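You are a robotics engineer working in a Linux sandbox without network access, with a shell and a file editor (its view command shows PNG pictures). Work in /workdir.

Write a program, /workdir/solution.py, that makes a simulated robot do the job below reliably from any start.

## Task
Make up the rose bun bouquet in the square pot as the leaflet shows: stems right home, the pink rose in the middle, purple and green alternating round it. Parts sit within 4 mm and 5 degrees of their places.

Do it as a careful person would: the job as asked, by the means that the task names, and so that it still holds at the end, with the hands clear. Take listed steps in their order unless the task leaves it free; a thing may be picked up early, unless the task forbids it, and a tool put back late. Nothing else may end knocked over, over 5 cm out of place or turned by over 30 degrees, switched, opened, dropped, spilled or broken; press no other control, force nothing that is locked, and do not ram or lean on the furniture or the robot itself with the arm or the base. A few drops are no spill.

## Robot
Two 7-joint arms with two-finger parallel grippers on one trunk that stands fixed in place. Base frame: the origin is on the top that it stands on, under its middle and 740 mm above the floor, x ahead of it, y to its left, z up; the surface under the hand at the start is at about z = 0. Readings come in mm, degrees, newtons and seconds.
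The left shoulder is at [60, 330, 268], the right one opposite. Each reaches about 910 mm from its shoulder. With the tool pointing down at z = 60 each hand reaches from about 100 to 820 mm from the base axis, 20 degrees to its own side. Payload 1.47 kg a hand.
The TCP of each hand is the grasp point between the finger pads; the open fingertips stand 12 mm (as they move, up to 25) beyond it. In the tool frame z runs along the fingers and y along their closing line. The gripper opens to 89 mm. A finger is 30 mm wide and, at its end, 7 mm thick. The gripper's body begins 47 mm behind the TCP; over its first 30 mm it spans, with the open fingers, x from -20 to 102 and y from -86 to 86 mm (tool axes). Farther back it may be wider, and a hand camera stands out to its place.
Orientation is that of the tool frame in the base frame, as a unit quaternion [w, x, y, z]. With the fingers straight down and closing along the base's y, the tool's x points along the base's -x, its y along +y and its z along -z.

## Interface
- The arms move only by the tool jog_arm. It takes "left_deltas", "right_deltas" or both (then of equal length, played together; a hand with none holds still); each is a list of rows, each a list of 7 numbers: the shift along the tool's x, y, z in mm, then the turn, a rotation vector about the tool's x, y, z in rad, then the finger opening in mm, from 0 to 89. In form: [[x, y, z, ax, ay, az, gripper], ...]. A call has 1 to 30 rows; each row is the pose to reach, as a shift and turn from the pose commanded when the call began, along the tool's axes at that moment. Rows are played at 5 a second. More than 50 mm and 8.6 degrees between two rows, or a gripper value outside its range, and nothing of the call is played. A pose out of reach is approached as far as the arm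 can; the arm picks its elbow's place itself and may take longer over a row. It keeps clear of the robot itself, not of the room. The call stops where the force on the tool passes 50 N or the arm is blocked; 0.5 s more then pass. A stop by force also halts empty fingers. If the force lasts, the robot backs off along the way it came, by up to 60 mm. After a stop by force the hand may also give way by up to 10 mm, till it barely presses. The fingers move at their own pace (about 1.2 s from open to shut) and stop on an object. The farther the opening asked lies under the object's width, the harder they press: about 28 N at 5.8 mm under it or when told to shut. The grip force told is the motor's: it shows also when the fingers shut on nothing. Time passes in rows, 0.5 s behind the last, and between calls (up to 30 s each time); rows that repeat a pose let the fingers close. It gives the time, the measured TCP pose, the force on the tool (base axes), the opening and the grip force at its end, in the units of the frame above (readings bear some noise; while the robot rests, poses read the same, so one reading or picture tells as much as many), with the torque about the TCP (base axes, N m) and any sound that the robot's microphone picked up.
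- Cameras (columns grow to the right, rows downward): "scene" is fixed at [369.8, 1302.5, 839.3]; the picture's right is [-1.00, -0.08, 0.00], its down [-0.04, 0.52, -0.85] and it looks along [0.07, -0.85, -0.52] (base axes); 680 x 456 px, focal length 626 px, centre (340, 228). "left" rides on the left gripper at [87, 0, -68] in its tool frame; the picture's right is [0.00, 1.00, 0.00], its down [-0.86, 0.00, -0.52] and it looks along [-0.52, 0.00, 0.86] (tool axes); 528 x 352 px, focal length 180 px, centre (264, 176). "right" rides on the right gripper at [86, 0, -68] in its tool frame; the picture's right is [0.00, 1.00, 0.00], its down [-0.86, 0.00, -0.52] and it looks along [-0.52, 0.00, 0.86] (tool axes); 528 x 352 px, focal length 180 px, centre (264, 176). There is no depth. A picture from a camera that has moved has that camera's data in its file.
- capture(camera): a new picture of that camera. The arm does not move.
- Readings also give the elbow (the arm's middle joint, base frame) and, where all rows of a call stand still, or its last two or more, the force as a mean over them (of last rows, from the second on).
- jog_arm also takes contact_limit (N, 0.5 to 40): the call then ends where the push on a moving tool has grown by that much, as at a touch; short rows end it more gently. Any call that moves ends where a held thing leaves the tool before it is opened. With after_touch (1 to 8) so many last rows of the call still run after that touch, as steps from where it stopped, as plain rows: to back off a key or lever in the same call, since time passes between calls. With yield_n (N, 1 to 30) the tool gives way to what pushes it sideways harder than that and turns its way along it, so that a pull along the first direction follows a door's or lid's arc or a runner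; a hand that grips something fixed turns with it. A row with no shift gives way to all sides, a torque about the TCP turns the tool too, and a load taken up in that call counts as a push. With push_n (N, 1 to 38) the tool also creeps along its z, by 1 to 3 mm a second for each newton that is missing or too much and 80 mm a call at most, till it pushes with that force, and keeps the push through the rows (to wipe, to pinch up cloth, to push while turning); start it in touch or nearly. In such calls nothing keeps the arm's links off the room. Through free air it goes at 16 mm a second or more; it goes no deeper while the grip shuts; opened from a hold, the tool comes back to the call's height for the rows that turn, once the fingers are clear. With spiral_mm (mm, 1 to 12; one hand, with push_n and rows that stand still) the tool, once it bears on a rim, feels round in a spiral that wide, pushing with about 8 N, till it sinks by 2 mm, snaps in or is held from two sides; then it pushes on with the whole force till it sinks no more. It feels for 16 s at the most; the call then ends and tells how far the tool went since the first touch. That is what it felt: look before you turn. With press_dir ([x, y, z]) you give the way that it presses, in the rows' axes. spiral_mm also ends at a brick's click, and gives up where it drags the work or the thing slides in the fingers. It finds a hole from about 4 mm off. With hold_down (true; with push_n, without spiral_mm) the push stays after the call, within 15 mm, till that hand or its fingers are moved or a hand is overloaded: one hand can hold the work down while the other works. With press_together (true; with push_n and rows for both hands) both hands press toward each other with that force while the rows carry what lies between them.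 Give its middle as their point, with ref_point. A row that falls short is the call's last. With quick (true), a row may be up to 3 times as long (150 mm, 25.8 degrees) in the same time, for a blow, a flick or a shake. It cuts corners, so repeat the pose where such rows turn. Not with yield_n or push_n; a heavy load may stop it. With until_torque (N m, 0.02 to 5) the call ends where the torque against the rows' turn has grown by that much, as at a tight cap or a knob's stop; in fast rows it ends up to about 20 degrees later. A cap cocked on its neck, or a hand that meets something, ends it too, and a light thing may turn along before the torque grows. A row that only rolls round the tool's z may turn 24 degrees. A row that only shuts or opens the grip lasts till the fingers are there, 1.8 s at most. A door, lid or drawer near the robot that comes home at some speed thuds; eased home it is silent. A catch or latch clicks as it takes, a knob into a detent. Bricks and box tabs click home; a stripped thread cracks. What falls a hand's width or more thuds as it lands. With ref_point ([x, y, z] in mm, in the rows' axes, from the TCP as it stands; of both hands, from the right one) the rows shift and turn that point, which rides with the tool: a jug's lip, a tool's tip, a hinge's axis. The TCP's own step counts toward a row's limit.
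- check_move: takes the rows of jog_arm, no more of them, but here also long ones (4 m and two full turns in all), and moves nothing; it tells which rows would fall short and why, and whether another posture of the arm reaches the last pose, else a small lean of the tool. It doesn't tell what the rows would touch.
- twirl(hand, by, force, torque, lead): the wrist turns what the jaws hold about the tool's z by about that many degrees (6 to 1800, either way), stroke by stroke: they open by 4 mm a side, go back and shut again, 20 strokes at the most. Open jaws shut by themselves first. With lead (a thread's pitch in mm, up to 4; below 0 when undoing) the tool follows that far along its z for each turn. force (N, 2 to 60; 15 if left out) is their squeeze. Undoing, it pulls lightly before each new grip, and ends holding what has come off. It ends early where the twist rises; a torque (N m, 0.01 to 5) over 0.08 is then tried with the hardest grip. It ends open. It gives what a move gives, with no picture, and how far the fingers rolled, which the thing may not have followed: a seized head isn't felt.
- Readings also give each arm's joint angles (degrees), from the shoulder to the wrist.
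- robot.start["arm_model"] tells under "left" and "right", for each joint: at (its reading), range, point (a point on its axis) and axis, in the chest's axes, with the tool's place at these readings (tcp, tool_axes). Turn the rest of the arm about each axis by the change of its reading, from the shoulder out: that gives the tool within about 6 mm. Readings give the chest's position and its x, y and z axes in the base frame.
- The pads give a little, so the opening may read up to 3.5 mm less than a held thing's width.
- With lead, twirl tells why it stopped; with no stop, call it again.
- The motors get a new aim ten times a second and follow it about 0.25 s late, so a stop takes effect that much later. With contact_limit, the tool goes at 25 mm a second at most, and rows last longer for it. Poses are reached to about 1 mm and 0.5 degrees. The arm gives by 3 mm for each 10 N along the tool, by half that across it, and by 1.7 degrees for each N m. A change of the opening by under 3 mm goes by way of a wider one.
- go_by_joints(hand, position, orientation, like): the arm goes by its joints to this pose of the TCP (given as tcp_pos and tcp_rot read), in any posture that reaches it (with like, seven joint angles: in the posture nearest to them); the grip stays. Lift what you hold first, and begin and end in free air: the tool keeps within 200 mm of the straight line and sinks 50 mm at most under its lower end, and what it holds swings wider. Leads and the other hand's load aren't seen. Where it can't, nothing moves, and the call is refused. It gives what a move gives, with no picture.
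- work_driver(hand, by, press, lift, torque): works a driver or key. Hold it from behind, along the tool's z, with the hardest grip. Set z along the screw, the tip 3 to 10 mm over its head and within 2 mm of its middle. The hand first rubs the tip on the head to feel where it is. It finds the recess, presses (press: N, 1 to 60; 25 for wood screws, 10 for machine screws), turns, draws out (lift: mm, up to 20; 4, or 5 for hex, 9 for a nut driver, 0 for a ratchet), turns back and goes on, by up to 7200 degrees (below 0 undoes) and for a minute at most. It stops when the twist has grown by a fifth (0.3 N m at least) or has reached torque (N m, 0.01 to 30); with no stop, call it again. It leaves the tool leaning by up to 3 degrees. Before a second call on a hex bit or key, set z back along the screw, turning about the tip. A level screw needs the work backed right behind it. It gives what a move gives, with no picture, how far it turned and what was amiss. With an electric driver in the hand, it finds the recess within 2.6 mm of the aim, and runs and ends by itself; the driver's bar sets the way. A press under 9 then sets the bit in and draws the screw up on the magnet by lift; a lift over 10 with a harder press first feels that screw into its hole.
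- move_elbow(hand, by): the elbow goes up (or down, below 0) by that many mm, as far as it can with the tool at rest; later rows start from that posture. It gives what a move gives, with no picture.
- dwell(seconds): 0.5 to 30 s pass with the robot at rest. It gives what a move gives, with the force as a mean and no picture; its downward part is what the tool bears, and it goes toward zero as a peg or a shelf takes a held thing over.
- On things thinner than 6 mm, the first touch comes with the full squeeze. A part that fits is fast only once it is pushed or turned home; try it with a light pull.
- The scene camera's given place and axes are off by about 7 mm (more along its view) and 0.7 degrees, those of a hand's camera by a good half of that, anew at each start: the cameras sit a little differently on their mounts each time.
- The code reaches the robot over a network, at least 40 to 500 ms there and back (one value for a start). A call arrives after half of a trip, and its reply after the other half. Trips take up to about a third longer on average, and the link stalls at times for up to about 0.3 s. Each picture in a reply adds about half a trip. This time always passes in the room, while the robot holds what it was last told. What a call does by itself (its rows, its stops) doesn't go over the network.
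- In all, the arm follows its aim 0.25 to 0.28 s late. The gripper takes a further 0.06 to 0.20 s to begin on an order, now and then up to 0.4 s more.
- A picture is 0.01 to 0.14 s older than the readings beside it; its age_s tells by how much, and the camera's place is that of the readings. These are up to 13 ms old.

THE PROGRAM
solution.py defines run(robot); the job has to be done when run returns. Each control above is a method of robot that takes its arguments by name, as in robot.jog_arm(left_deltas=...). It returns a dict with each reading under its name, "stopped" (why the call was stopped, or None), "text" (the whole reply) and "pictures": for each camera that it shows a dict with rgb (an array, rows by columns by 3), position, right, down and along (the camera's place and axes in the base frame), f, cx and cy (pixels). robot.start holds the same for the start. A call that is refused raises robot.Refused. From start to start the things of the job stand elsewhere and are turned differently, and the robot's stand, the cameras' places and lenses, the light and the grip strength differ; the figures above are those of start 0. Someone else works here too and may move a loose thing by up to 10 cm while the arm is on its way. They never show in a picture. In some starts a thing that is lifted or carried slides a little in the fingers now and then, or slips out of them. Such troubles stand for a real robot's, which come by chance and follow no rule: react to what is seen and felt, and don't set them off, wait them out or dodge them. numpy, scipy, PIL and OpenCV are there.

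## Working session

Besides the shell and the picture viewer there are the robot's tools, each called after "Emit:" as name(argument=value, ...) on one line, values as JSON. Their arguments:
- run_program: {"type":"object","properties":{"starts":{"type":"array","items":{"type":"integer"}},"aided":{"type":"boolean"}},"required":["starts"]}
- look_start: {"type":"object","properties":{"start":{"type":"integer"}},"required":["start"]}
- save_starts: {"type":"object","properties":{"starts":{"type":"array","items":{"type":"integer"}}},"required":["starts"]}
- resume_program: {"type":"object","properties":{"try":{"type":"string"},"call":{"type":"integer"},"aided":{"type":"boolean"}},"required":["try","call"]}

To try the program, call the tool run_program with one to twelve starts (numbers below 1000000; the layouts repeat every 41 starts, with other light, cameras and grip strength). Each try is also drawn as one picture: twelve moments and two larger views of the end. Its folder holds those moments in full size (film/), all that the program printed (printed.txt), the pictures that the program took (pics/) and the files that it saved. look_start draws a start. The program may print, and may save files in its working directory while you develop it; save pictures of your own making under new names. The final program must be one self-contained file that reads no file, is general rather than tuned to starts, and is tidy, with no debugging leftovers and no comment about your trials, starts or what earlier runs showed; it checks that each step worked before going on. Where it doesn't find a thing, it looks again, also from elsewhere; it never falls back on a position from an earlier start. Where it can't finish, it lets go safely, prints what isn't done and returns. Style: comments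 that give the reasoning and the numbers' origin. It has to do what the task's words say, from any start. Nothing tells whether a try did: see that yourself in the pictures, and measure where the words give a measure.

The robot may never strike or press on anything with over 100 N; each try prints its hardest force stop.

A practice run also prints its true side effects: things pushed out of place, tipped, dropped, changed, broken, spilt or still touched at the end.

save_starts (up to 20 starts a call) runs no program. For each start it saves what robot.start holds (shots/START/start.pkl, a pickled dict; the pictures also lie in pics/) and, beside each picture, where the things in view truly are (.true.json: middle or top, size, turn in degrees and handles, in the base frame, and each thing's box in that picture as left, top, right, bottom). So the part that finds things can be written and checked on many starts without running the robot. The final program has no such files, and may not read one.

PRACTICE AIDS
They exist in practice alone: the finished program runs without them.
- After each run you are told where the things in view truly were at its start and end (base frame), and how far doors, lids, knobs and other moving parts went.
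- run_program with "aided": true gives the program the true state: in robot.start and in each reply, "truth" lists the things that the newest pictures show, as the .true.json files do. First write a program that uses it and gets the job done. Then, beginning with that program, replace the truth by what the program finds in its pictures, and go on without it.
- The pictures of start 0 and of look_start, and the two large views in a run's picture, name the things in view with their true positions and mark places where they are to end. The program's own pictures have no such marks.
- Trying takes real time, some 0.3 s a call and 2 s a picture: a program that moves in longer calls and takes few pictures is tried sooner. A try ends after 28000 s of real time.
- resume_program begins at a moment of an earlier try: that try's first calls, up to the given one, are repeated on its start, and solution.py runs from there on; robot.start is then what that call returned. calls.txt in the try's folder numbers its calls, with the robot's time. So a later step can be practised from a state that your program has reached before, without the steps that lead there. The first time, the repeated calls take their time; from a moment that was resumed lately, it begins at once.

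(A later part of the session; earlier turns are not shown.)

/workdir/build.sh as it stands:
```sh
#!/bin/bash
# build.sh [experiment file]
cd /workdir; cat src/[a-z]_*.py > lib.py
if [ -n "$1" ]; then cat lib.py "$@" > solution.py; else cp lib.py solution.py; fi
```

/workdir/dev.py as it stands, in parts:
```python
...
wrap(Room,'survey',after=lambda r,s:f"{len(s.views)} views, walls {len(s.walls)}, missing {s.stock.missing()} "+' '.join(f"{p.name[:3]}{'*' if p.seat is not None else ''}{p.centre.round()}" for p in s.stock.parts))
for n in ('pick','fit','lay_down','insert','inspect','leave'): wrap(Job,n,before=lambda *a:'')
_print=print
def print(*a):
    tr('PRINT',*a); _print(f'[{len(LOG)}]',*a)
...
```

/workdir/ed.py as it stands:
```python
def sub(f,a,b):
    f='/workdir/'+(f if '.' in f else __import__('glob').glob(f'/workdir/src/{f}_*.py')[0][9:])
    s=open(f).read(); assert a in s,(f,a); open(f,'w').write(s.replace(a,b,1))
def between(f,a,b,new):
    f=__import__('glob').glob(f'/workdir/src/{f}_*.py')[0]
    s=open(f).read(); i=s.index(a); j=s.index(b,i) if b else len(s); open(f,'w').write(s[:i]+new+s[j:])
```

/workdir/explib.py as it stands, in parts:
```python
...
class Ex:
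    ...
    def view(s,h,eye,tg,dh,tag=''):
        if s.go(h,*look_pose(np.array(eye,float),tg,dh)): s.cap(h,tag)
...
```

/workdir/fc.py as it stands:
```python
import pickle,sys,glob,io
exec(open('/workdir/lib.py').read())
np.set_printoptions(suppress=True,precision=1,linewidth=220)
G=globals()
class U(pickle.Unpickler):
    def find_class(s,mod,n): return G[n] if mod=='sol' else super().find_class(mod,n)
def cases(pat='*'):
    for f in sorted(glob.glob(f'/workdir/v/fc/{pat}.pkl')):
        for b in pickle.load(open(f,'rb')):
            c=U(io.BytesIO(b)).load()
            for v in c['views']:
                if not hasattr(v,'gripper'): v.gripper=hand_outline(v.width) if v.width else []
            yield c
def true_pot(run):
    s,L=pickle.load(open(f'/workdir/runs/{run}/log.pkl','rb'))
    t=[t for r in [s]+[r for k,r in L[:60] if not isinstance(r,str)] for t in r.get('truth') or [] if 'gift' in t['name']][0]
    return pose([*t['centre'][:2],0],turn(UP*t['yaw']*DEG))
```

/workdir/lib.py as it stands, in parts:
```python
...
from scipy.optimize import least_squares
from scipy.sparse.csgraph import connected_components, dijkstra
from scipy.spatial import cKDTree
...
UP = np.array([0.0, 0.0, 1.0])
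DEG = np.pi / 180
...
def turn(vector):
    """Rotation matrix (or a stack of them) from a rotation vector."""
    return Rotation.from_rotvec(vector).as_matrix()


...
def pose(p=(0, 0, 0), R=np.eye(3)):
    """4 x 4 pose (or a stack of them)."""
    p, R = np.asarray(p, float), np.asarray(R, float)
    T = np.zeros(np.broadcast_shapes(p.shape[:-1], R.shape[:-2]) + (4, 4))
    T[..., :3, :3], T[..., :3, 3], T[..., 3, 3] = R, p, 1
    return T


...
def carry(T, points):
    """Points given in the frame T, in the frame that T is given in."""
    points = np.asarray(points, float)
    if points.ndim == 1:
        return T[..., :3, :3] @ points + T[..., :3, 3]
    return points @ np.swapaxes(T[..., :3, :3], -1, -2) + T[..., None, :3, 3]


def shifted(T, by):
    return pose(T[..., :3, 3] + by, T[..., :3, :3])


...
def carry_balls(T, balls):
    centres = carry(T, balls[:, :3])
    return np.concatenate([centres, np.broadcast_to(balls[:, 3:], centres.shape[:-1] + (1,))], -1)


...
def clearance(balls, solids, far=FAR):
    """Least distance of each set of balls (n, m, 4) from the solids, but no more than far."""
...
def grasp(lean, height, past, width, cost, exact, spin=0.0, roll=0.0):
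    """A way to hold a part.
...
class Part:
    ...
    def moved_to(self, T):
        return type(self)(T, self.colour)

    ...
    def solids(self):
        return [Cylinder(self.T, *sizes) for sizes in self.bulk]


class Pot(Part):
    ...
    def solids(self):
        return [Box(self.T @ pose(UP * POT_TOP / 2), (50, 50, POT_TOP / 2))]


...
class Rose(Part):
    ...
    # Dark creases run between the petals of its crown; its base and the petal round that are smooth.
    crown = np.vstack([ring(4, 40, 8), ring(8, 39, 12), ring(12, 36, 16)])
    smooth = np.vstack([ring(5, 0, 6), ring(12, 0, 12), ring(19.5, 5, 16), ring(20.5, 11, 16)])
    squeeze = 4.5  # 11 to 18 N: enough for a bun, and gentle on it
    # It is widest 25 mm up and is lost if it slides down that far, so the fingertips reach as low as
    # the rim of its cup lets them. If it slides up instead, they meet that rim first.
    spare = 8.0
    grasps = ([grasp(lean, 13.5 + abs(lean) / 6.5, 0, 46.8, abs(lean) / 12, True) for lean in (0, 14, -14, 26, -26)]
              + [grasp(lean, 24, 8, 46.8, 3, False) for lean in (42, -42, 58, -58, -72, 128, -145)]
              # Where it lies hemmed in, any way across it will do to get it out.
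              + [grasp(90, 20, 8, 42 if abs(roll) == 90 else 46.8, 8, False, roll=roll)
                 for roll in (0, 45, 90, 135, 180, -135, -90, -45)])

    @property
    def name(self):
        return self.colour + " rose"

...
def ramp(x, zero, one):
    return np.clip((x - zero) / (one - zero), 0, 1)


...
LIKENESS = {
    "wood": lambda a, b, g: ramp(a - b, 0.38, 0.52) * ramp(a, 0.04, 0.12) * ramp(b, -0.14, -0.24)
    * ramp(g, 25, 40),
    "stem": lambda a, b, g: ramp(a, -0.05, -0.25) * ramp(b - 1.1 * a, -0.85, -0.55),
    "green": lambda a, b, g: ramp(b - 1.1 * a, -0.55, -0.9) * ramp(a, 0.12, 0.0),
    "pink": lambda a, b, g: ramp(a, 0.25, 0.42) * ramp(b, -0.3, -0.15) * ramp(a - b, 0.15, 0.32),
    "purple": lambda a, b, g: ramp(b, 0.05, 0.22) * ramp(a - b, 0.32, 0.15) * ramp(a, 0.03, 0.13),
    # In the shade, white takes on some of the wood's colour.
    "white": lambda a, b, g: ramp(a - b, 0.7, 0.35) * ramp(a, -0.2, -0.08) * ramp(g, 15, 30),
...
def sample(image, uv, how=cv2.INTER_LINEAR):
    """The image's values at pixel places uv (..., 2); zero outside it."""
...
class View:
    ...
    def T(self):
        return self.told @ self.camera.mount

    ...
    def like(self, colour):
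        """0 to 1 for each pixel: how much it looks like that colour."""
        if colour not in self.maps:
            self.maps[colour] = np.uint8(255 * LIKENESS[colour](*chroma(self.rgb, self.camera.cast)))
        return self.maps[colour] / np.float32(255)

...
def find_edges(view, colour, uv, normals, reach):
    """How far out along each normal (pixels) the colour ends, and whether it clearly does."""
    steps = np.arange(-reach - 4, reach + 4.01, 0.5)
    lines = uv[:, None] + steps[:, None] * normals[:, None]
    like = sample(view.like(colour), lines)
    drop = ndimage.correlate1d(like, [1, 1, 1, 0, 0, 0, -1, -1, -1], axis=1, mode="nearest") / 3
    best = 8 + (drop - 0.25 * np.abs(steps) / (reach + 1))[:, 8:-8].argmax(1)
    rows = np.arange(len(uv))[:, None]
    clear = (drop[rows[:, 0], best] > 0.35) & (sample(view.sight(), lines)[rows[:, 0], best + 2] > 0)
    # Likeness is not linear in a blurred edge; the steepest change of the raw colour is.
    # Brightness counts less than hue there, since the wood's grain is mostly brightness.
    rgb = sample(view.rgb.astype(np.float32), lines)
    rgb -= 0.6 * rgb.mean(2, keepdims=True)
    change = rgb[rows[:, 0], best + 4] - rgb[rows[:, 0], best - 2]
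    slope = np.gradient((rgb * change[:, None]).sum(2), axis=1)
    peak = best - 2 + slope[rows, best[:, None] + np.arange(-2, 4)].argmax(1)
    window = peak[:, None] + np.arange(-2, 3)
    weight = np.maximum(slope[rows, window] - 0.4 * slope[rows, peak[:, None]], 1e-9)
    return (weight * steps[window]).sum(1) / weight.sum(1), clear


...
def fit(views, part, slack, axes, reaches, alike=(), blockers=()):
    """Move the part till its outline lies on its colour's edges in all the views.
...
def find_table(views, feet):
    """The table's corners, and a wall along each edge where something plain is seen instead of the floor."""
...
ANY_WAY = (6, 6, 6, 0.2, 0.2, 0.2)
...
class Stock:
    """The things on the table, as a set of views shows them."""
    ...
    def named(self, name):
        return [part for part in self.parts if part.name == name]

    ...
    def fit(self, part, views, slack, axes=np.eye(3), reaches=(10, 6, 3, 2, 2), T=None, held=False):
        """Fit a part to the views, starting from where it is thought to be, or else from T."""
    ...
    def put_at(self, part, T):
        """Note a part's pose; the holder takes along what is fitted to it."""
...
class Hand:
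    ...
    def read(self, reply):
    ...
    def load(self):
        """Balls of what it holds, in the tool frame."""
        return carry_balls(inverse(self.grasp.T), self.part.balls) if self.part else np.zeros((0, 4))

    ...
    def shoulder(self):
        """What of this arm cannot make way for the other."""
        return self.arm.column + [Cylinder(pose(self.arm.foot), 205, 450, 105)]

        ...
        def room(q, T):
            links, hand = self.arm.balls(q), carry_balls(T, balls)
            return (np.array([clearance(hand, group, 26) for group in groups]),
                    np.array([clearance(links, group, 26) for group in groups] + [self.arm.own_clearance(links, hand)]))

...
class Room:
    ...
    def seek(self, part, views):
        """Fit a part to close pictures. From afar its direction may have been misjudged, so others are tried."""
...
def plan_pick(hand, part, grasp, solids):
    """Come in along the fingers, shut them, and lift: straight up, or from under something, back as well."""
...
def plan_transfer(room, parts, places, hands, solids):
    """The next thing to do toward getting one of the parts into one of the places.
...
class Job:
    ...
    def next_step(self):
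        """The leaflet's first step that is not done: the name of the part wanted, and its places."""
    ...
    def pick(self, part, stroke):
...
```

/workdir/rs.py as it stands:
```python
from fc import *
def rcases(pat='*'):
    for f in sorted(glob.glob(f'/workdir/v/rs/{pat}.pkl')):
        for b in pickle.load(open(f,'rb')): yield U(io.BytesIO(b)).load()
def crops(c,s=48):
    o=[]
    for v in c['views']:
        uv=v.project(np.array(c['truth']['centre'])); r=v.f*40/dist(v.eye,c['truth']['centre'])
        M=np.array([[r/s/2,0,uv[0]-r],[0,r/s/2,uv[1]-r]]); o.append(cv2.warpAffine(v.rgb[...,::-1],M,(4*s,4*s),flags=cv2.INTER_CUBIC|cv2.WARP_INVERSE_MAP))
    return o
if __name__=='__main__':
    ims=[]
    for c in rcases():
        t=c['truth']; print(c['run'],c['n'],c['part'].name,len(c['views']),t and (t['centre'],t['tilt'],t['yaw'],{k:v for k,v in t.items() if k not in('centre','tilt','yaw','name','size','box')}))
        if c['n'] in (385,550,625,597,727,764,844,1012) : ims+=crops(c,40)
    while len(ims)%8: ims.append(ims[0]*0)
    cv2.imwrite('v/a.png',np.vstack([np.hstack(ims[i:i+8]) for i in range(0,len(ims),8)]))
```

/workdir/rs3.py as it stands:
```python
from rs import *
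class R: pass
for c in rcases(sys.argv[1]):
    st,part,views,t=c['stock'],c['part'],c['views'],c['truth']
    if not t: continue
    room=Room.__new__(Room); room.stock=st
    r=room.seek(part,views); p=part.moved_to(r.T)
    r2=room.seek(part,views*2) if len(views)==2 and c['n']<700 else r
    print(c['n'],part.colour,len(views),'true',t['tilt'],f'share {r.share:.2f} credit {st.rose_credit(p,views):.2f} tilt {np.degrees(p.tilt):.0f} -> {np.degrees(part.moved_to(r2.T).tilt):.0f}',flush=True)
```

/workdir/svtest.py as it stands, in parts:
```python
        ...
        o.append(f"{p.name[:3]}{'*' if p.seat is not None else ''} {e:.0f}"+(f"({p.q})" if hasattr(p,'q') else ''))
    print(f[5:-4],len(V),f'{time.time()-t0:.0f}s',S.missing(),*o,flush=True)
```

View /workdir/v/a.png

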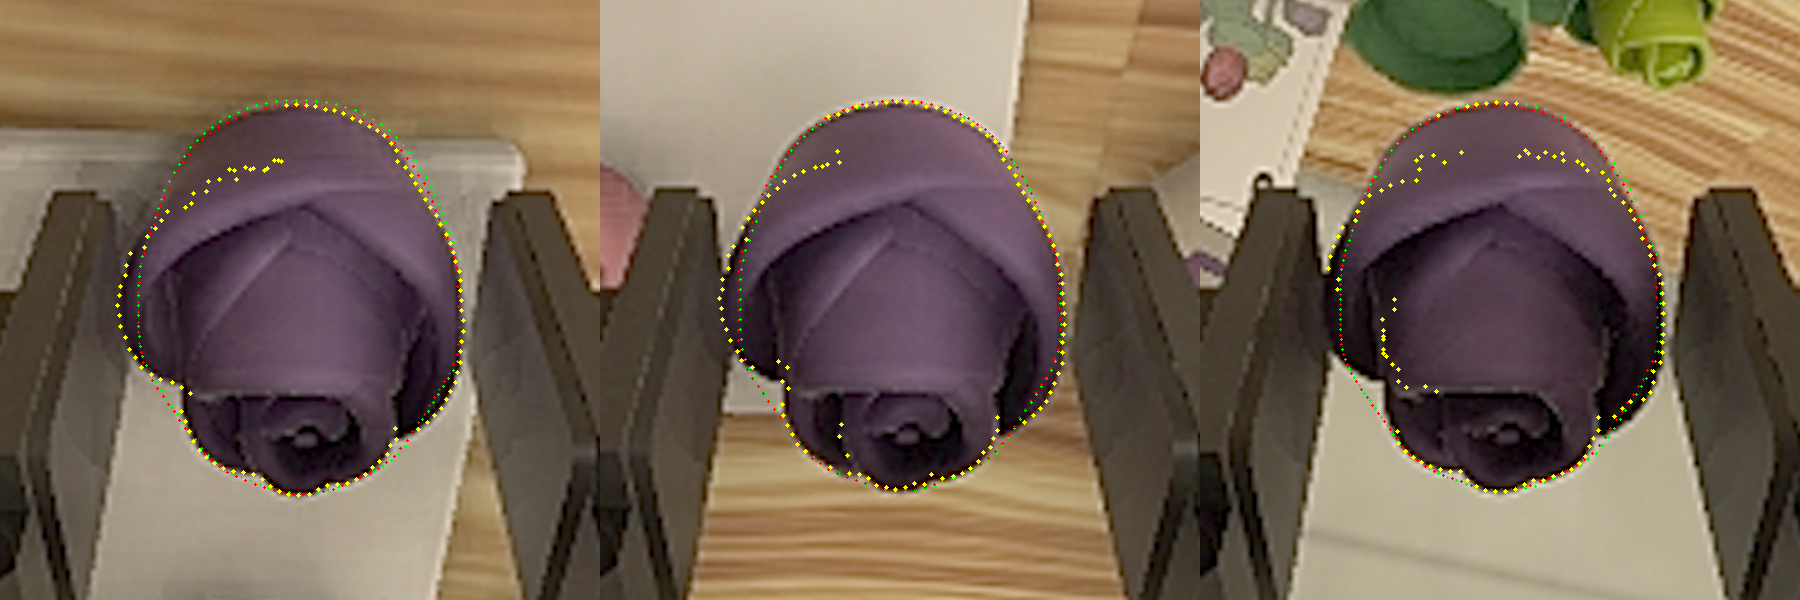

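```bash
cd /workdir && cat > t15.py <<'E'
from rs import *
L0=LIKENESS['purple']
V={'old':L0,'wide':lambda a,b,g: ramp(b,-0.08,0.1)*ramp(a-b,0.55,0.35)*ramp(a,0.03,0.13),'mid':lambda a,b,g: ramp(b,-0.02,0.14)*ramp(a-b,0.45,0.28)*ramp(a,0.03,0.13)}
for c in cases('019_start15'):
    p=c['part']
    if p.name!='purple rose': continue
    o=[]
    for k,f in V.items():
        LIKENESS['purple']=f
        for v in c['views']: v.maps={}
        r=c['stock'].fit(p,c['views'],c['slack'],*c['a'],**c['k']); o.append(f"{k} {r.share:.2f} {p.moved_to(r.T).centre-p.moved_to(c['k']['T']).centre}")
    print(c['n'],*o)
for c in rcases():
    p,t=c['part'],c['truth']
    if p.name!='purple rose' or not t or (t['tilt']>30 and c['n']%5): continue
    o=[]
    for k,f in V.items():
        LIKENESS['purple']=f
        for v in c['views']: v.maps={}
        r=c['stock'].fit(p,c['views'],ANY_WAY); o.append(f"{k} {r.share:.2f} {carry(r.T,20.8*UP)-t['centre']}")
    print(c['run'],c['n'],t['tilt'],*o)
E
python3 t15.py; cat v/g16.txt | tail -1
```

```text
367 old 0.79 [ 0.9 -1.  -0.7] wide 0.89 [ 0.6 -0.8 -0.6] mid 0.87 [ 0.7 -0.9 -0.6]
369 old 0.90 [-0.6  0.2  0.3] wide 0.97 [-0.7  0.3  0.5] mid 0.96 [-0.6  0.2  0.5]
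373 old 0.71 [ 1.  -0.8 -0.4] wide 0.98 [-0.9  0.1  0.2] mid 0.96 [-0.6 -0.   0.2]
377 old 0.68 [10.8 -4.  -2.4] wide 0.96 [-0.4 -0.1  0.1] mid 0.87 [ 0.  -0.1 -0.1]
403 old 0.79 [ 2.3 -3.9 -5.7] wide 0.84 [-1.2 -1.  -1. ] mid 0.82 [-1.2 -1.  -1. ]
405 old 0.83 [-1.6  0.8  2.1] wide 0.88 [-3.7  2.7  5.3] mid 0.87 [-3.8  2.7  5.4]
407 old 0.92 [-0.7 -0.1  1.4] wide 0.93 [-1.7 -1.   2.5] mid 0.92 [-1.5 -0.9  2.4]
410 old 0.81 [-0.7 -0.2  1.4] wide 0.89 [-1.9 -1.2  2.9] mid 0.91 [-1.4 -0.8  2.3]
015_start0 653 0 old 0.98 [ 1.8  1.6 -0.1] wide 0.98 [ 1.8  1.6 -0.1] mid 0.98 [ 1.8  1.6 -0.2]
015_start0 675 22 old 0.92 [-1.7  0.3  0.3] wide 0.92 [-1.6  0.4  0.4] mid 0.92 [-1.7  0.4  0.4]
015_start0 683 0 old 0.94 [-1.2  0.7  0.3] wide 0.99 [-1.2  0.5 -0.1] mid 0.97 [-1.2  0.6 -0. ]
015_start0 706 22 old 0.96 [-0.4 -0.4  1. ] wide 0.95 [-0.5 -0.3  1.1] mid 0.95 [-0.5 -0.3  1.1]
015_start0 781 22 old 0.98 [1.1 0.5 1.1] wide 0.99 [1.  0.4 1.5] mid 0.99 [1.1 0.4 1.4]
015_start0 800 22 old 0.89 [-1.8 -0.4  1.6] wide 0.89 [-1.7 -0.5  1.5] mid 0.90 [-1.7 -0.5  1.5]
015_start0 881 22 old 1.00 [-0.1  1.5 -0.1] wide 1.00 [-0.2  1.5 -0.1] mid 1.00 [-0.1  1.6 -0.1]
015_start0 893 22 old 0.95 [-1.5 -0.2  1.6] wide 0.95 [-1.3 -0.4  1.7] mid 0.96 [-1.4 -0.3  1.7]
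019_start16 347 0 old 1.00 [ 0.8 -1.3 -0.1] wide 0.99 [ 0.8 -1.4 -0.1] mid 1.00 [ 0.8 -1.3 -0.1]
019_start16 378 15 old 0.88 [-0.5  1.5 -1.7] wide 0.88 [-0.5  1.5 -1.8] mid 0.89 [-0.5  1.5 -1.8]
019_start16 398 0 old 0.93 [0.4 0.9 0.5] wide 0.97 [0.5 0.8 0.3] mid 0.97 [0.5 0.8 0.4]
019_start25 385 0 old 0.98 [-0.6  1.  -0. ] wide 0.99 [-0.6  1.  -0.1] mid 0.98 [-0.7  1.  -0.1]
019_start25 550 166 old 0.90 [-0.1 -2.3 10.8] wide 0.90 [ 0.3 -2.4 11. ] mid 0.91 [ 0.2 -2.4 10.9]
019_start25 625 166 old 0.99 [-0.6 -2.2 11.2] wide 0.99 [-0.6 -2.2 11.2] mid 0.99 [-0.6 -2.2 11.2]
019_start25 720 0 old 0.77 [ 0.1 -0.6 -0.4] wide 0.92 [ 0.1 -0.5 -0.4] mid 0.90 [ 0.  -0.5 -0.3]
019_start25 727 0 old 0.77 [-0.4 -0.7  0.3] wide 0.92 [-0.4 -0.7  0.1] mid 0.90 [-0.4 -0.6  0.2]
019_start25 775 77 old 0.93 [ 0.1 -1.   1.6] wide 0.93 [ 0.2 -1.   1.6] mid 0.93 [ 0.2 -1.   1.5]
019_start25 780 77 old 0.79 [ 0.5 -0.8  2.3] wide 0.86 [ 0.4 -1.   1.4] mid 0.85 [ 0.4 -1.   1.6]
019_start25 855 77 old 0.84 [-0.  -0.4  1.5] wide 0.89 [-0.2 -0.4  1.3] mid 0.89 [-0.1 -0.4  1.3]
019_start25 860 77 old 0.81 [ 0.7 -0.7  0.5] wide 0.92 [ 0.4 -0.7  0.7] mid 0.90 [ 0.5 -0.7  0.7]
019_start25 925 77 old 0.51 [ 4.  -0.4  6.9] wide 0.59 [ 4.2 -0.7  6.7] mid 0.55 [ 4.1 -0.8  6.7]
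019_start16 8
```

```bash
cd /workdir && python3 - <<'E'
from ed import *
sub('e','''    # In the shade, white''','''    # Near the wood, purple turns reddish. This wider class finds its edges, but would not tell it from pink.
    "purplish": lambda a, b, g: ramp(b, -0.08, 0.1) * ramp(a - b, 0.55, 0.35) * ramp(a, 0.03, 0.13),
    # In the shade, white''')
sub('e','like = sample(view.like(colour), lines)','like = sample(view.like("purplish" if colour == "purple" else colour), lines)')
E
./build.sh; sed -i "s/and c\['n'\]<700/and t['tilt']>30/" rs3.py; OMP_NUM_THREADS=1 python3 rs3.py '015*' ;  OMP_NUM_THREADS=1 python3 rs3.py '019_start16'
cat > t16.py <<'E'
from rs import *
import time
s,L=pickle.load(open('runs/019_start25/log.pkl','rb'))
class R: start=s
for c in rcases('019_start25'):
    if c['n'] not in (550,625,764,844,1012): continue
    job=Job(R()); room=job.room; st=room.stock=c['stock']; room.corners=st.corners; room.walls=[]
    part=c['part']; r=room.seek(part,c['views']*(2 if len(c['views'])==2 else 1)); st.put_at(part,r.T)
    name,places=job.next_step()
    for step in range(4):
        t0=time.time(); pl=plan_transfer(room,[part],places,room.hands,lambda h,*but:room.solids(*but)+h.other.shoulder())
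        if not pl.part: print(c['n'],'NONE',part.centre,np.degrees(part.tilt)); break
        g=pl.pick.grasp; print(c['n'],f'tilt {np.degrees(part.tilt):.0f} cost {pl.cost:.1f} pick {pl.pick.cost:.1f}',pl.pick.hand.name,g.T[:3,2].round(2)*10,g.T[:3,1].round(2)*10,pl.pick.opening,None if pl.rest is None else np.degrees(part.moved_to(pl.rest).tilt).round(),f'{time.time()-t0:.0f}s')
        if pl.rest is None: break
        st.put_at(part,pl.rest)
        if part.tilt>1: part.T=shifted(part.T@pose(19*UP)@pose(R=turn([0,-18*DEG,0]))@pose(-19*UP),0*UP)
E
OMP_NUM_THREADS=1 python3 t16.py
```

```text
561 green 2 true 0 share 0.97 credit 0.33 tilt 2 -> 2
589 green 4 true 22 share 0.78 credit 0.35 tilt 23 -> 23
596 green 2 true 17 share 0.95 credit 0.31 tilt 3 -> 3
616 green 2 true 0 share 0.99 credit 0.31 tilt 0 -> 0
644 green 4 true 22 share 0.73 credit 0.35 tilt 22 -> 22
653 purple 2 true 0 share 0.98 credit 0.30 tilt 1 -> 1
675 purple 2 true 22 share 0.92 credit 0.35 tilt 22 -> 22
683 purple 2 true 0 share 0.99 credit 0.35 tilt 0 -> 0
706 purple 2 true 22 share 0.95 credit 0.35 tilt 22 -> 22
713 pink 2 true 0 share 0.99 credit 0.35 tilt 1 -> 1
777 green 2 true 22 share 0.94 credit 0.35 tilt 23 -> 23
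781 purple 2 true 22 share 0.99 credit 0.35 tilt 23 -> 23
791 green 4 true 22 share 0.75 credit 0.35 tilt 0 -> 0
800 purple 2 true 22 share 0.89 credit 0.35 tilt 22 -> 22
877 green 4 true 22 share 0.85 credit 0.35 tilt 22 -> 22
881 purple 2 true 22 share 1.00 credit 0.35 tilt 23 -> 23
889 green 4 true 22 share 0.69 credit 0.35 tilt 22 -> 22
893 purple 2 true 22 share 0.95 credit 0.35 tilt 22 -> 22
264 green 2 true 0 share 0.99 credit 0.35 tilt 1 -> 1
293 green 2 true 16 share 0.81 credit 0.25 tilt 4 -> 4
297 green 4 true 16 share 0.86 credit 0.31 tilt 4 -> 4
317 green 2 true 0 share 0.97 credit 0.35 tilt 0 -> 0
347 purple 2 true 0 share 0.99 credit 0.34 tilt 2 -> 2
378 purple 2 true 15 share 0.88 credit 0.33 tilt 3 -> 3
398 purple 2 true 0 share 0.97 credit 0.34 tilt 2 -> 2
429 pink 2 true 0 share 0.99 credit 0.34 tilt 1 -> 1
550 NONE [414.4  17.   21. ] 177.59503609619424
625 tilt 178 cost 1012.5 pick 9.2 left [5.7 0.  8.2] [  0. -10.   0.] 64.8 95.0 26s
625 tilt 77 cost 12.5 pick 5.4 left [ 8.5  0.  -5.3] [  0. -10.   0.] 64.8 0.0 3s
625 tilt 0 cost 4.7 pick 2.4 left [  0.   0. -10.] [  0. -10.   0.] 64.8 None 1s
764 tilt 76 cost 1016.0 pick 13.7 left [-10.   0.  -0.] [-0.  -7.1  7.1] 55.8 95.0 26s
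764 tilt 77 cost 12.6 pick 5.5 left [ 8.5  0.  -5.3] [  0. -10.   0.] 64.8 0.0 3s
764 tilt 0 cost 4.7 pick 2.4 left [  0.   0. -10.] [  0. -10.   0.] 64.8 None 1s
844 tilt 76 cost 1017.2 pick 14.3 right [-10.   0.  -0.] [-0.  -7.1  7.1] 55.8 95.0 25s
844 tilt 77 cost 11.9 pick 4.8 left [-2.4  0.  -9.7] [  0. -10.   0.] 64.8 0.0 3s
844 tilt 0 cost 4.7 pick 2.3 left [  0.   0. -10.] [  0. -10.   0.] 64.8 None 1s
1012 tilt 77 cost 1018.2 pick 15.8 left [-10.   0.  -0.] [  0. -10.   0.] 55.8 95.0 25s
1012 tilt 77 cost 12.5 pick 5.4 left [ 9.5  0.  -3.1] [  0. -10.   0.] 64.8 18.0 15s
1012 tilt 0 cost 4.7 pick 2.3 left [  0.   0. -10.] [  0. -10.   0.] 64.8 None 1sTraceback (most recent call last):
  File "/workdir/rs3.py", line 7, in <module>
    r=room.seek(part,views); p=part.moved_to(r.T)
  File "<string>", line 1792, in seek
  File "<string>", line 1197, in fit
  File "<string>", line 849, in fit
  File "<string>", line 801, in outline
  File "<string>", line 703, in sees
  File "<string>", line 695, in sight
AttributeError: 'View' object has no attribute 'gripper'
```

```bash
cd /workdir && python3 - <<'E'
from ed import *
sub('c','''(42, -42, 58, -58, -72, 128, -145)]''','''(42, -42, 58, -58, -72)]
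              + [grasp(lean, 22, 4, 46.8, 3, False) for lean in (128, -145)]''')
sub('t16.py','(550,625,764,844,1012)','(550,625)')
E
./build.sh; OMP_NUM_THREADS=1 python3 t16.py; cat svtest.py; grep -v '  pic' runs/019_start19/trace.txt | grep -E 'survey|plan_tr|Setback' | cut -c1-330 | head -20
```

```text
550 tilt 178 cost 1009.7 pick 6.4 left [5.7 0.  8.2] [  0. -10.   0.] 64.8 95.0 23s
550 tilt 77 cost 12.5 pick 5.4 left [ 8.5  0.  -5.3] [  0. -10.   0.] 64.8 0.0 3s
550 tilt 0 cost 4.7 pick 2.4 left [  0.   0. -10.] [  0. -10.   0.] 64.8 None 1s
625 tilt 178 cost 1009.0 pick 5.7 left [5.7 0.  8.2] [  0. -10.   0.] 64.8 95.0 24s
625 tilt 77 cost 12.5 pick 5.4 left [ 8.5  0.  -5.3] [  0. -10.   0.] 64.8 0.0 3s
625 tilt 0 cost 4.7 pick 2.4 left [  0.   0. -10.] [  0. -10.   0.] 64.8 None 1s
from surveys import *
KEY={'pot':'gift','holder':'holder','stem':'cupped'}
_bf=Stock.best_fit
def bf(self,guesses,views,slack,reaches):
    r=_bf(self,guesses,views,slack,reaches)
    if r:
        f=self.fit(r,near(views,r),slack,reaches=(2,)); r.q=f'{f.share:.2f}/{f.seen}'
    return r
Stock.best_fit=bf
for f in sorted(glob.glob('v/sv/*.pkl')) if len(sys.argv)<2 else sys.argv[1:]:
    V,corners,truth=load(f); t0=time.time(); S=Stock(V,corners,np.array([[60,330,0],[60,-330,0.]])); o=[]
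    for p in S.parts:
        ts=[t for t in truth if KEY.get(p.name,p.name.split()[0]+' steamed') in t['name']]
        c=carry(p.T,UP*{'pot':43.5,'holder':81.7,'stem':57.5}.get(p.name,20.8)); e=min([dist(t['centre'],c) for t in ts],default=-1)
        o.append(f"{p.name[:3]}{'*' if p.seat is not None else ''} {e:.0f}"+(f"({p.q})" if hasattr(p,'q') else ''))
    print(f[5:-4],len(V),f'{time.time()-t0:.0f}s',S.missing(),*o,flush=True)
[46] survey -> 18 views, walls 2, missing [] hol[516. 321.  95.] pot[399. 162.  50.] ste[711.  61.  24.] ste[790. 237.  25.] ste[837. 387.  25.] ste[484. 145.  24.] gre[ 257. -126.   26.] gre[181.  52.  19.] pur[401. -54.  26.] pur[239. 207.  20.] pin[289. -45.  26.] 22.7s
[46] plan_transfer -> holder [516.4 321.   95.3] cost 4.7 left -0/53 open 71 direct 1.5s
[57] plan_transfer -> holder [516.3 320.5  95. ] cost 6.6 left -0/53 open 71 direct 1.2s
[78] plan_transfer -> stem [711.   61.4  24. ] cost 5.9 left 58/53 open 71 direct 3.2s
[83] plan_transfer -> stem [710.7  60.6  24.4] cost 8.2 left 58/53 open 71 direct 0.9s
[114] plan_transfer -> stem [837.  387.3  24.9] cost 7.2 left 45/53 open 71 direct 2.0s
[121] plan_transfer -> stem [837.5 386.8  25.1] cost 8.6 left 58/53 open 71 direct 0.8s
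[126] PRINT Setback: the stem has shifted.
[126] plan_transfer -> stem [837.5 386.8  25.1] cost 8.9 left 45/53 open 71 direct 2.2s
[132] PRINT Setback: the stem is not where it was.
[185] survey -> 22 views, walls 2, missing [] hol*[399. 161. 141.] pot*[399. 161.  50.] ste*[343. 176. 154.] ste[791. 237.  25.] ste[484. 145.  24.] ste[870. 308.  25.] gre[ 256. -126.   25.] gre[181.  52.  18.] pur[400. -54.  27.] pur[238. 207.  19.] pin[289. -45.  27.] 33.9s
[193] plan_transfer -> stem [484.  145.2  24.2] cost 14.9 left -78/7 open 16 relay [590.7 523.6   2.8] 4.5s
[202] plan_transfer -> stem [484.3 145.   23.6] cost 16.2 left -78/7 open 16 relay [453.  714.8   2.8] 2.0s
[216] plan_transfer -> stem [506.2 632.9  24.1] cost 5.1 left 35/53 open 71 direct 2.1s
[222] plan_transfer -> stem [509.6 635.   24.4] cost 7.0 left 35/53 open 71 direct 0.8s
[245] plan_transfer -> NONE 1.8s
[258] PRINT Setback: there is no way to get a stem into its place.
[258] plan_transfer -> NONE 1.8s
[268] PRINT Setback: there is no way to get a stem into its place.
[268] plan_transfer -> NONE 1.8s
```

```bash
cd /workdir && cat surveys.py | head -40; cat > t17.py <<'E'
from surveys import *
V,corners,truth=load('v/sv/019_start19_185.pkl'); S=Stock(V,corners,np.array([[60,330,0],[60,-330,0.]]))
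print(corners)
for f in S.fixtures: print(type(f).__name__,f.low,f.high,len(getattr(f,'centres',[])))
for t in truth: print(t['name'],t['centre'],t['size'],t['yaw'],t['tilt'])
s,L=pickle.load(open('runs/019_start19/log.pkl','rb'))
class R: start=s
job=Job(R()); room=job.room; room.stock=S; room.corners,room.walls=find_table(V,room.feet); print([(w.normals,w.offsets) for w in room.walls])
for p in S.named('stem'):
    if p.seat is None:
        print(p.centre,p.T[:3,2]*10,[round(float(clearance(carry_balls(p.T,p.balls)[None],[f],200)[0])) for f in S.fixtures+room.walls])
        h=room.hands[0]; print('  ',[round(plan_pick(h,p,g,room.solids(p)+h.other.shoulder()).cost,1) for g in p.grasps[:12]])
E
OMP_NUM_THREADS=1 python3 t17.py;  grep -v '  pic' runs/019_start19/trace.txt | grep -E 'survey|plan_tr|Setback' | cut -c1-330 | sed -n 21,32p
```

```text
# surveys.py: cache every survey of the given runs as v/sv/<run>_<call>.pkl ; load(f) gives views, corners, truth
import sys,pickle,glob,os,re,time
exec(open('/workdir/lib.py').read()); np.set_printoptions(suppress=True,precision=1,linewidth=220)
def P(run): return [f for f in sorted(glob.glob(f'runs/{run}/pics/*.png'),key=lambda f:int(os.path.basename(f).split('_')[0])) if not os.path.basename(f).startswith('000')]
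def walk(run):
    """yields (call, view) for each capture, with calibrated cameras; the room is kept up to date"""
    s,L=pickle.load(open(f'runs/{run}/log.pkl','rb')); L=[(k,r) for k,r in L if not isinstance(r,str)]; files=P(run)
    class R:
        start=s
        def capture(self,camera): return self.r
    rb=R(); room=Room(rb); i=0; out=[]
    for n,(k,r) in enumerate(L):
        if k!='capture':
            for h in room.hands:
                if h.name+'_tcp_pos' in r: h.read(r)
            continue
        c=list(r['pictures'])[0]; i+=1
        if c=='scene': continue
        rb.r=dict(r,pictures={c:dict(r['pictures'][c],rgb=cv2.imread(files[i-1])[...,::-1].copy())})
        v=room.hands[HANDS.index(c)].look(); v.truth=r.get('truth') or []; v.call=n+1; v.hand=c; v.n=i-1; out.append(v)
    return room,out
def load(f):
    d=pickle.load(open(f,'rb')); cams={}
    for h,(m,c,o) in d['cams'].items(): cam=cams[h]=Camera.__new__(Camera); cam.mount,cam.cast,cam.offset=m,c,o
    return [View(p,cams[h],hand_outline(w) if np.isscalar(w) else w,b) for p,h,w,b in d['views']],d['corners'],d['truth']
if __name__=='__main__':
  os.makedirs('v/sv',exist_ok=True)
  for run in sys.argv[1:]:
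    room,V=walk(run)
    try: S=[(int(a),int(b)) for a,b in re.findall(r'\[(\d+)\] survey -> (\d+) views',open(f'runs/{run}/trace.txt').read())]
    except FileNotFoundError: S=[(V[min(len(V),18)-1].call,min(len(V),18))]
    for j,(call,n) in enumerate(S):
        W=[v for v in V if v.call<=call][-n:]
        if j==0: calibrate(W); corners,_=find_table(W,room.feet)
        truth={(t['name'],tuple(t['centre'])):t for v in W for t in v.truth}
        pickle.dump(dict(cams={h.name:(h.camera.mount,h.camera.cast,h.camera.offset) for h in room.hands},views=[(v.picture,v.hand,v.gripper,v.body) for v in W],corners=corners,truth=list(truth.values())),open(f'v/sv/{run}_{call}.pkl','wb'))
    print(run,S,flush=True)
[[-416.  -76.    0.]
 [ 216. -708.    0.]
 [1276.  352.    0.]
 [ 644.  984.    0.]]
Convex [ 169.5 -540.9  -20. ] [650.5 -43.1 285. ] 0
Box [ 147.  -181.1    0. ] [433.   93.1   8. ] 0
Box [509.5  87.5   0. ] [789.5 367.5  40. ] 0
Balls [744. 244. -16.] [1276.  436.  336.] 1149
Balls [784. 184. -16.] [976. 296. 276.] 186
square gift pot [399.0, 161.0, 44.0] [100.0, 100.0, 87.0] -150.0 0
stem holder [399.0, 161.0, 128.0] [156.0, 156.0, 163.0] 31.0 0
pink steamed rose [289.0, -44.0, 29.0] [49.0, 49.0, 41.0] -143.0 0
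cupped stem [886.0, 270.0, 15.0] [55.0, 52.0, 115.0] -155.0 78
purple steamed rose [239.0, 208.0, 21.0] [49.0, 49.0, 41.0] 174.0 0
cupped stem [750.0, 228.0, 15.0] [55.0, 52.0, 115.0] 103.0 78
green steamed rose [180.0, 51.0, 21.0] [49.0, 49.0, 41.0] -17.0 0
cupped stem [358.0, 171.0, 114.0] [55.0, 52.0, 115.0] 146.0 22
purple steamed rose [400.0, -53.0, 29.0] [49.0, 49.0, 41.0] -165.0 0
cupped stem [478.0, 104.0, 15.0] [55.0, 52.0, 115.0] 25.0 78
green steamed rose [258.0, -127.0, 29.0] [49.0, 49.0, 41.0] 67.0 0
leaflet [406.0, -290.0, 133.0] [420.0, 193.0, 265.0] -132.0 0
bun board [289.0, -44.0, 4.0] [230.0, 170.0, 8.0] -143.0 0
stem rack [649.0, 228.0, 20.0] [320.0, 70.0, 40.0] -135.0 0
ball of twine [225.0, -508.0, 35.0] [73.0, 73.0, 70.0] -135.0 0
[(array([[ 0.7,  0.7, -0. ]]), array([-346.])), (array([[-0.7,  0.7, -0. ]]), array([-643.4]))]
[790.7 236.6  25.1] [9.5 1.9 2.3] [200, 200, 2, 84, -22, 200, 200]
   [inf, inf, inf, inf, inf, inf, inf, inf, inf, inf, inf, inf]
[484.  145.2  24.2] [1.5 9.6 2.2] [78, 83, 4, 200, 200, 200, 200]
   [inf, inf, inf, inf, inf, inf, inf, inf, inf, inf, inf, inf]
[869.6 308.3  25. ] [-4.   8.9  2.3] [200, 200, 51, -7, -24, 200, 155]
   [inf, inf, inf, inf, inf, inf, inf, inf, inf, inf, inf, inf]
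[280] PRINT Setback: there is no way to get a stem into its place.
[320] survey -> 14 views, walls 2, missing [] hol*[399. 162. 141.] pot*[399. 162.  50.] ste*[343. 177. 154.] ste*[455. 147. 154.] ste[870. 308.  25.] ste[791. 236.  25.] gre[ 257. -126.   26.] gre[181.  52.  19.] pur[239. 207.  19.] pur[400. -55.  27.] pin[289. -45.  26.] 13.3s
[325] plan_transfer -> stem [791.1 236.4  24.8] cost 10.2 left -100/53 open 71 relay [415.4 310.4   2.8] 3.2s
[331] plan_transfer -> stem [790.8 236.3  23.9] cost 12.2 left -100/53 open 71 relay [499.1 587.    2.8] 1.8s
[346] plan_transfer -> stem [473.2 681.2  24.1] cost 5.0 left 35/53 open 71 direct 1.7s
[351] plan_transfer -> stem [469.4 677.5  24.3] cost 6.9 left 35/53 open 71 direct 0.6s
[374] plan_transfer -> stem [869.9 307.6  24.6] cost 14.3 left 0/16 open 24.5 relay [464.2 527.3   2.8] 1.8s
[380] plan_transfer -> stem [869.7 307.5  24.7] cost 16.4 left 0/16 open 24.5 relay [504.4 382.5   2.8] 1.9s
[393] plan_transfer -> stem [426.6 441.6  24.1] cost 4.9 left 35/53 open 71 direct 1.0s
[398] plan_transfer -> stem [419.7 434.   24.6] cost 6.9 left 35/53 open 71 direct 1.1s
[423] plan_transfer -> green rose [ 256.6 -126.    26.4] cost 4.7 left -0/47 open 64.8 direct 3.6s
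[432] plan_transfer -> green rose [ 257.  -125.9   27. ] cost 6.7 left -0/47 open 64.8 direct 1.0s
```

```bash
cd /workdir && python3 - <<'E'
from ed import *
sub('a','connected_components, dijkstra','connected_components')
sub('dev.py',"for n in ('pick',","for n in ('slide_pot','pick',")
E
./build.sh dev.py; python3 -m pyflakes lib.py 2>&1 | head; python3 -c "import ast;ast.parse(open('solution.py').read())"
```

```text
python3.13: No module named pyflakes
```

Emit:
run_program(starts=[17,20,21], aided=true)

```text
start 17: the program ran to its end; ended at 1041 s after 569 calls; force stops 0; side effects: none; picture: runs/020_start17/film.png
truly, at the start (base frame, mm): square gift pot middle [232.0, 331.0, 44.0], turned -68.0 degrees; stem holder middle [209.0, 584.0, 82.0], turned -91.0 degrees; pink steamed rose middle [211.0, 100.0, 29.0], turned -106.0 degrees; cupped stem middle [453.0, 738.0, 15.0], turned -135.0 degrees; purple steamed rose middle [125.0, 151.0, 26.0], turned 173.0 degrees; cupped stem middle [513.0, 547.0, 17.0], turned 174.0 degrees; green steamed rose middle [156.0, 34.0, 29.0], turned 142.0 degrees; cupped stem middle [512.0, 442.0, 15.0], turned 178.0 degrees; purple steamed rose middle [321.0, 133.0, 26.0], turned 149.0 degrees; cupped stem middle [387.0, 365.0, 15.0], turned -38.0 degrees; green steamed rose middle [236.0, 15.0, 29.0], turned 104.0 degrees; leaflet middle [555.0, 42.0, 133.0], turned -97.0 degrees; bun board middle [211.0, 100.0, 4.0], turned -106.0 degrees; stem rack middle [348.0, 570.0, 20.0], turned -90.0 degrees
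truly, at the end (base frame, mm): square gift pot middle [239.0, 333.0, 44.0], turned -68.0 degrees; stem holder middle [239.0, 332.0, 128.0], turned 112.0 degrees; pink steamed rose middle [240.0, 333.0, 217.0], turned -163.0 degrees; cupped stem middle [256.0, 371.0, 114.0], turned -28.0 degrees; purple steamed rose middle [266.0, 395.0, 173.0], turned -55.0 degrees; cupped stem middle [224.0, 293.0, 114.0], turned -167.0 degrees; green steamed rose middle [303.0, 307.0, 173.0], turned -169.0 degrees; cupped stem middle [201.0, 349.0, 114.0], turned -120.0 degrees; purple steamed rose middle [214.0, 269.0, 173.0], turned 30.0 degrees; cupped stem middle [278.0, 317.0, 114.0], turned -163.0 degrees; green steamed rose middle [176.0, 360.0, 173.0], turned -130.0 degrees; stem rack middle [348.0, 570.0, 20.0], turned -90.0 degrees
[138] Setback: a move of the left arm was refused: it found no way there; nothing moved.
[569] The bouquet is made up.
cpu 130

start 20: the program ran to its end; ended at 708 s after 418 calls; force stops 0; side effects: none; picture: runs/020_start20/film.png
truly, at the start (base frame, mm): square gift pot middle [326.0, 204.0, 44.0], turned 141.0 degrees; stem holder middle [572.0, 418.0, 82.0], turned -2.0 degrees; pink steamed rose middle [278.0, -46.0, 29.0], turned -118.0 degrees; cupped stem middle [791.0, 396.0, 15.0], turned 91.0 degrees; purple steamed rose middle [237.0, 28.0, 29.0], turned 110.0 degrees; cupped stem middle [759.0, 79.0, 15.0], turned -45.0 degrees; green steamed rose middle [91.0, 79.0, 21.0], turned 47.0 degrees; cupped stem middle [674.0, 139.0, 15.0], turned 133.0 degrees; purple steamed rose middle [354.0, -2.0, 29.0], turned 22.0 degrees; cupped stem middle [528.0, 35.0, 15.0], turned 102.0 degrees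; green steamed rose middle [407.0, -127.0, 21.0], turned -135.0 degrees; leaflet middle [469.0, -298.0, 133.0], turned -136.0 degrees; bun board middle [278.0, -46.0, 4.0], turned -118.0 degrees; stem rack middle [649.0, 228.0, 20.0], turned -135.0 degrees
truly, at the end (base frame, mm): square gift pot middle [326.0, 204.0, 44.0], turned 141.0 degrees; stem holder middle [325.0, 204.0, 128.0], turned 51.0 degrees; pink steamed rose middle [325.0, 204.0, 217.0], turned -66.0 degrees; cupped stem middle [330.0, 162.0, 114.0], turned 143.0 degrees; purple steamed rose middle [333.0, 137.0, 173.0], turned 90.0 degrees; cupped stem middle [283.0, 200.0, 114.0], turned 152.0 degrees; green steamed rose middle [394.0, 211.0, 173.0], turned 153.0 degrees; cupped stem middle [367.0, 208.0, 114.0], turned -34.0 degrees; purple steamed rose middle [318.0, 273.0, 173.0], turned 41.0 degrees; cupped stem middle [321.0, 246.0, 114.0], turned -40.0 degrees; green steamed rose middle [257.0, 198.0, 173.0], turned 69.0 degrees; leaflet middle [469.0, -298.0, 133.0], turned -136.0 degrees
[418] The bouquet is made up.
cpu 102

start 21: the program ran to its end; ended at 717 s after 402 calls; force stops 0; side effects: none; picture: runs/020_start21/film.png
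truly, at the start (base frame, mm): square gift pot middle [457.0, 187.0, 44.0], turned -130.0 degrees; stem holder middle [623.0, 421.0, 82.0], turned 20.0 degrees; pink steamed rose middle [354.0, -57.0, 29.0], turned -138.0 degrees; cupped stem middle [827.0, 278.0, 15.0], turned -58.0 degrees; purple steamed rose middle [378.0, 28.0, 29.0], turned -138.0 degrees; cupped stem middle [729.0, 137.0, 15.0], turned -51.0 degrees; green steamed rose middle [151.0, 106.0, 21.0], turned -142.0 degrees; cupped stem middle [618.0, 197.0, 66.0], turned -135.0 degrees; purple steamed rose middle [441.0, -42.0, 29.0], turned 2.0 degrees; cupped stem middle [561.0, 70.0, 15.0], turned -109.0 degrees; green steamed rose middle [329.0, -142.0, 29.0], turned 72.0 degrees; leaflet middle [539.0, -217.0, 133.0], turned -134.0 degrees; bun board middle [354.0, -57.0, 4.0], turned -138.0 degrees; stem rack middle [649.0, 228.0, 20.0], turned -135.0 degrees
truly, at the end (base frame, mm): square gift pot middle [457.0, 187.0, 44.0], turned -130.0 degrees; stem holder middle [457.0, 188.0, 128.0], turned -40.0 degrees; pink steamed rose middle [456.0, 186.0, 217.0], turned -97.0 degrees; cupped stem middle [499.0, 192.0, 114.0], turned -107.0 degrees; purple steamed rose middle [389.0, 181.0, 173.0], turned -46.0 degrees; cupped stem middle [460.0, 146.0, 114.0], turned 148.0 degrees; green steamed rose middle [463.0, 119.0, 173.0], turned 153.0 degrees; cupped stem middle [415.0, 184.0, 114.0], turned -168.0 degrees; purple steamed rose middle [525.0, 196.0, 173.0], turned 36.0 degrees; cupped stem middle [453.0, 230.0, 114.0], turned 4.0 degrees; green steamed rose middle [452.0, 256.0, 173.0], turned 148.0 degrees; leaflet middle [539.0, -217.0, 133.0], turned -134.0 degrees; stem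 rack middle [649.0, 228.0, 20.0], turned -135.0 degrees; ball of twine middle [225.0, -508.0, 35.0], turned -135.0 degrees
[402] The bouquet is made up.
cpu 95
```

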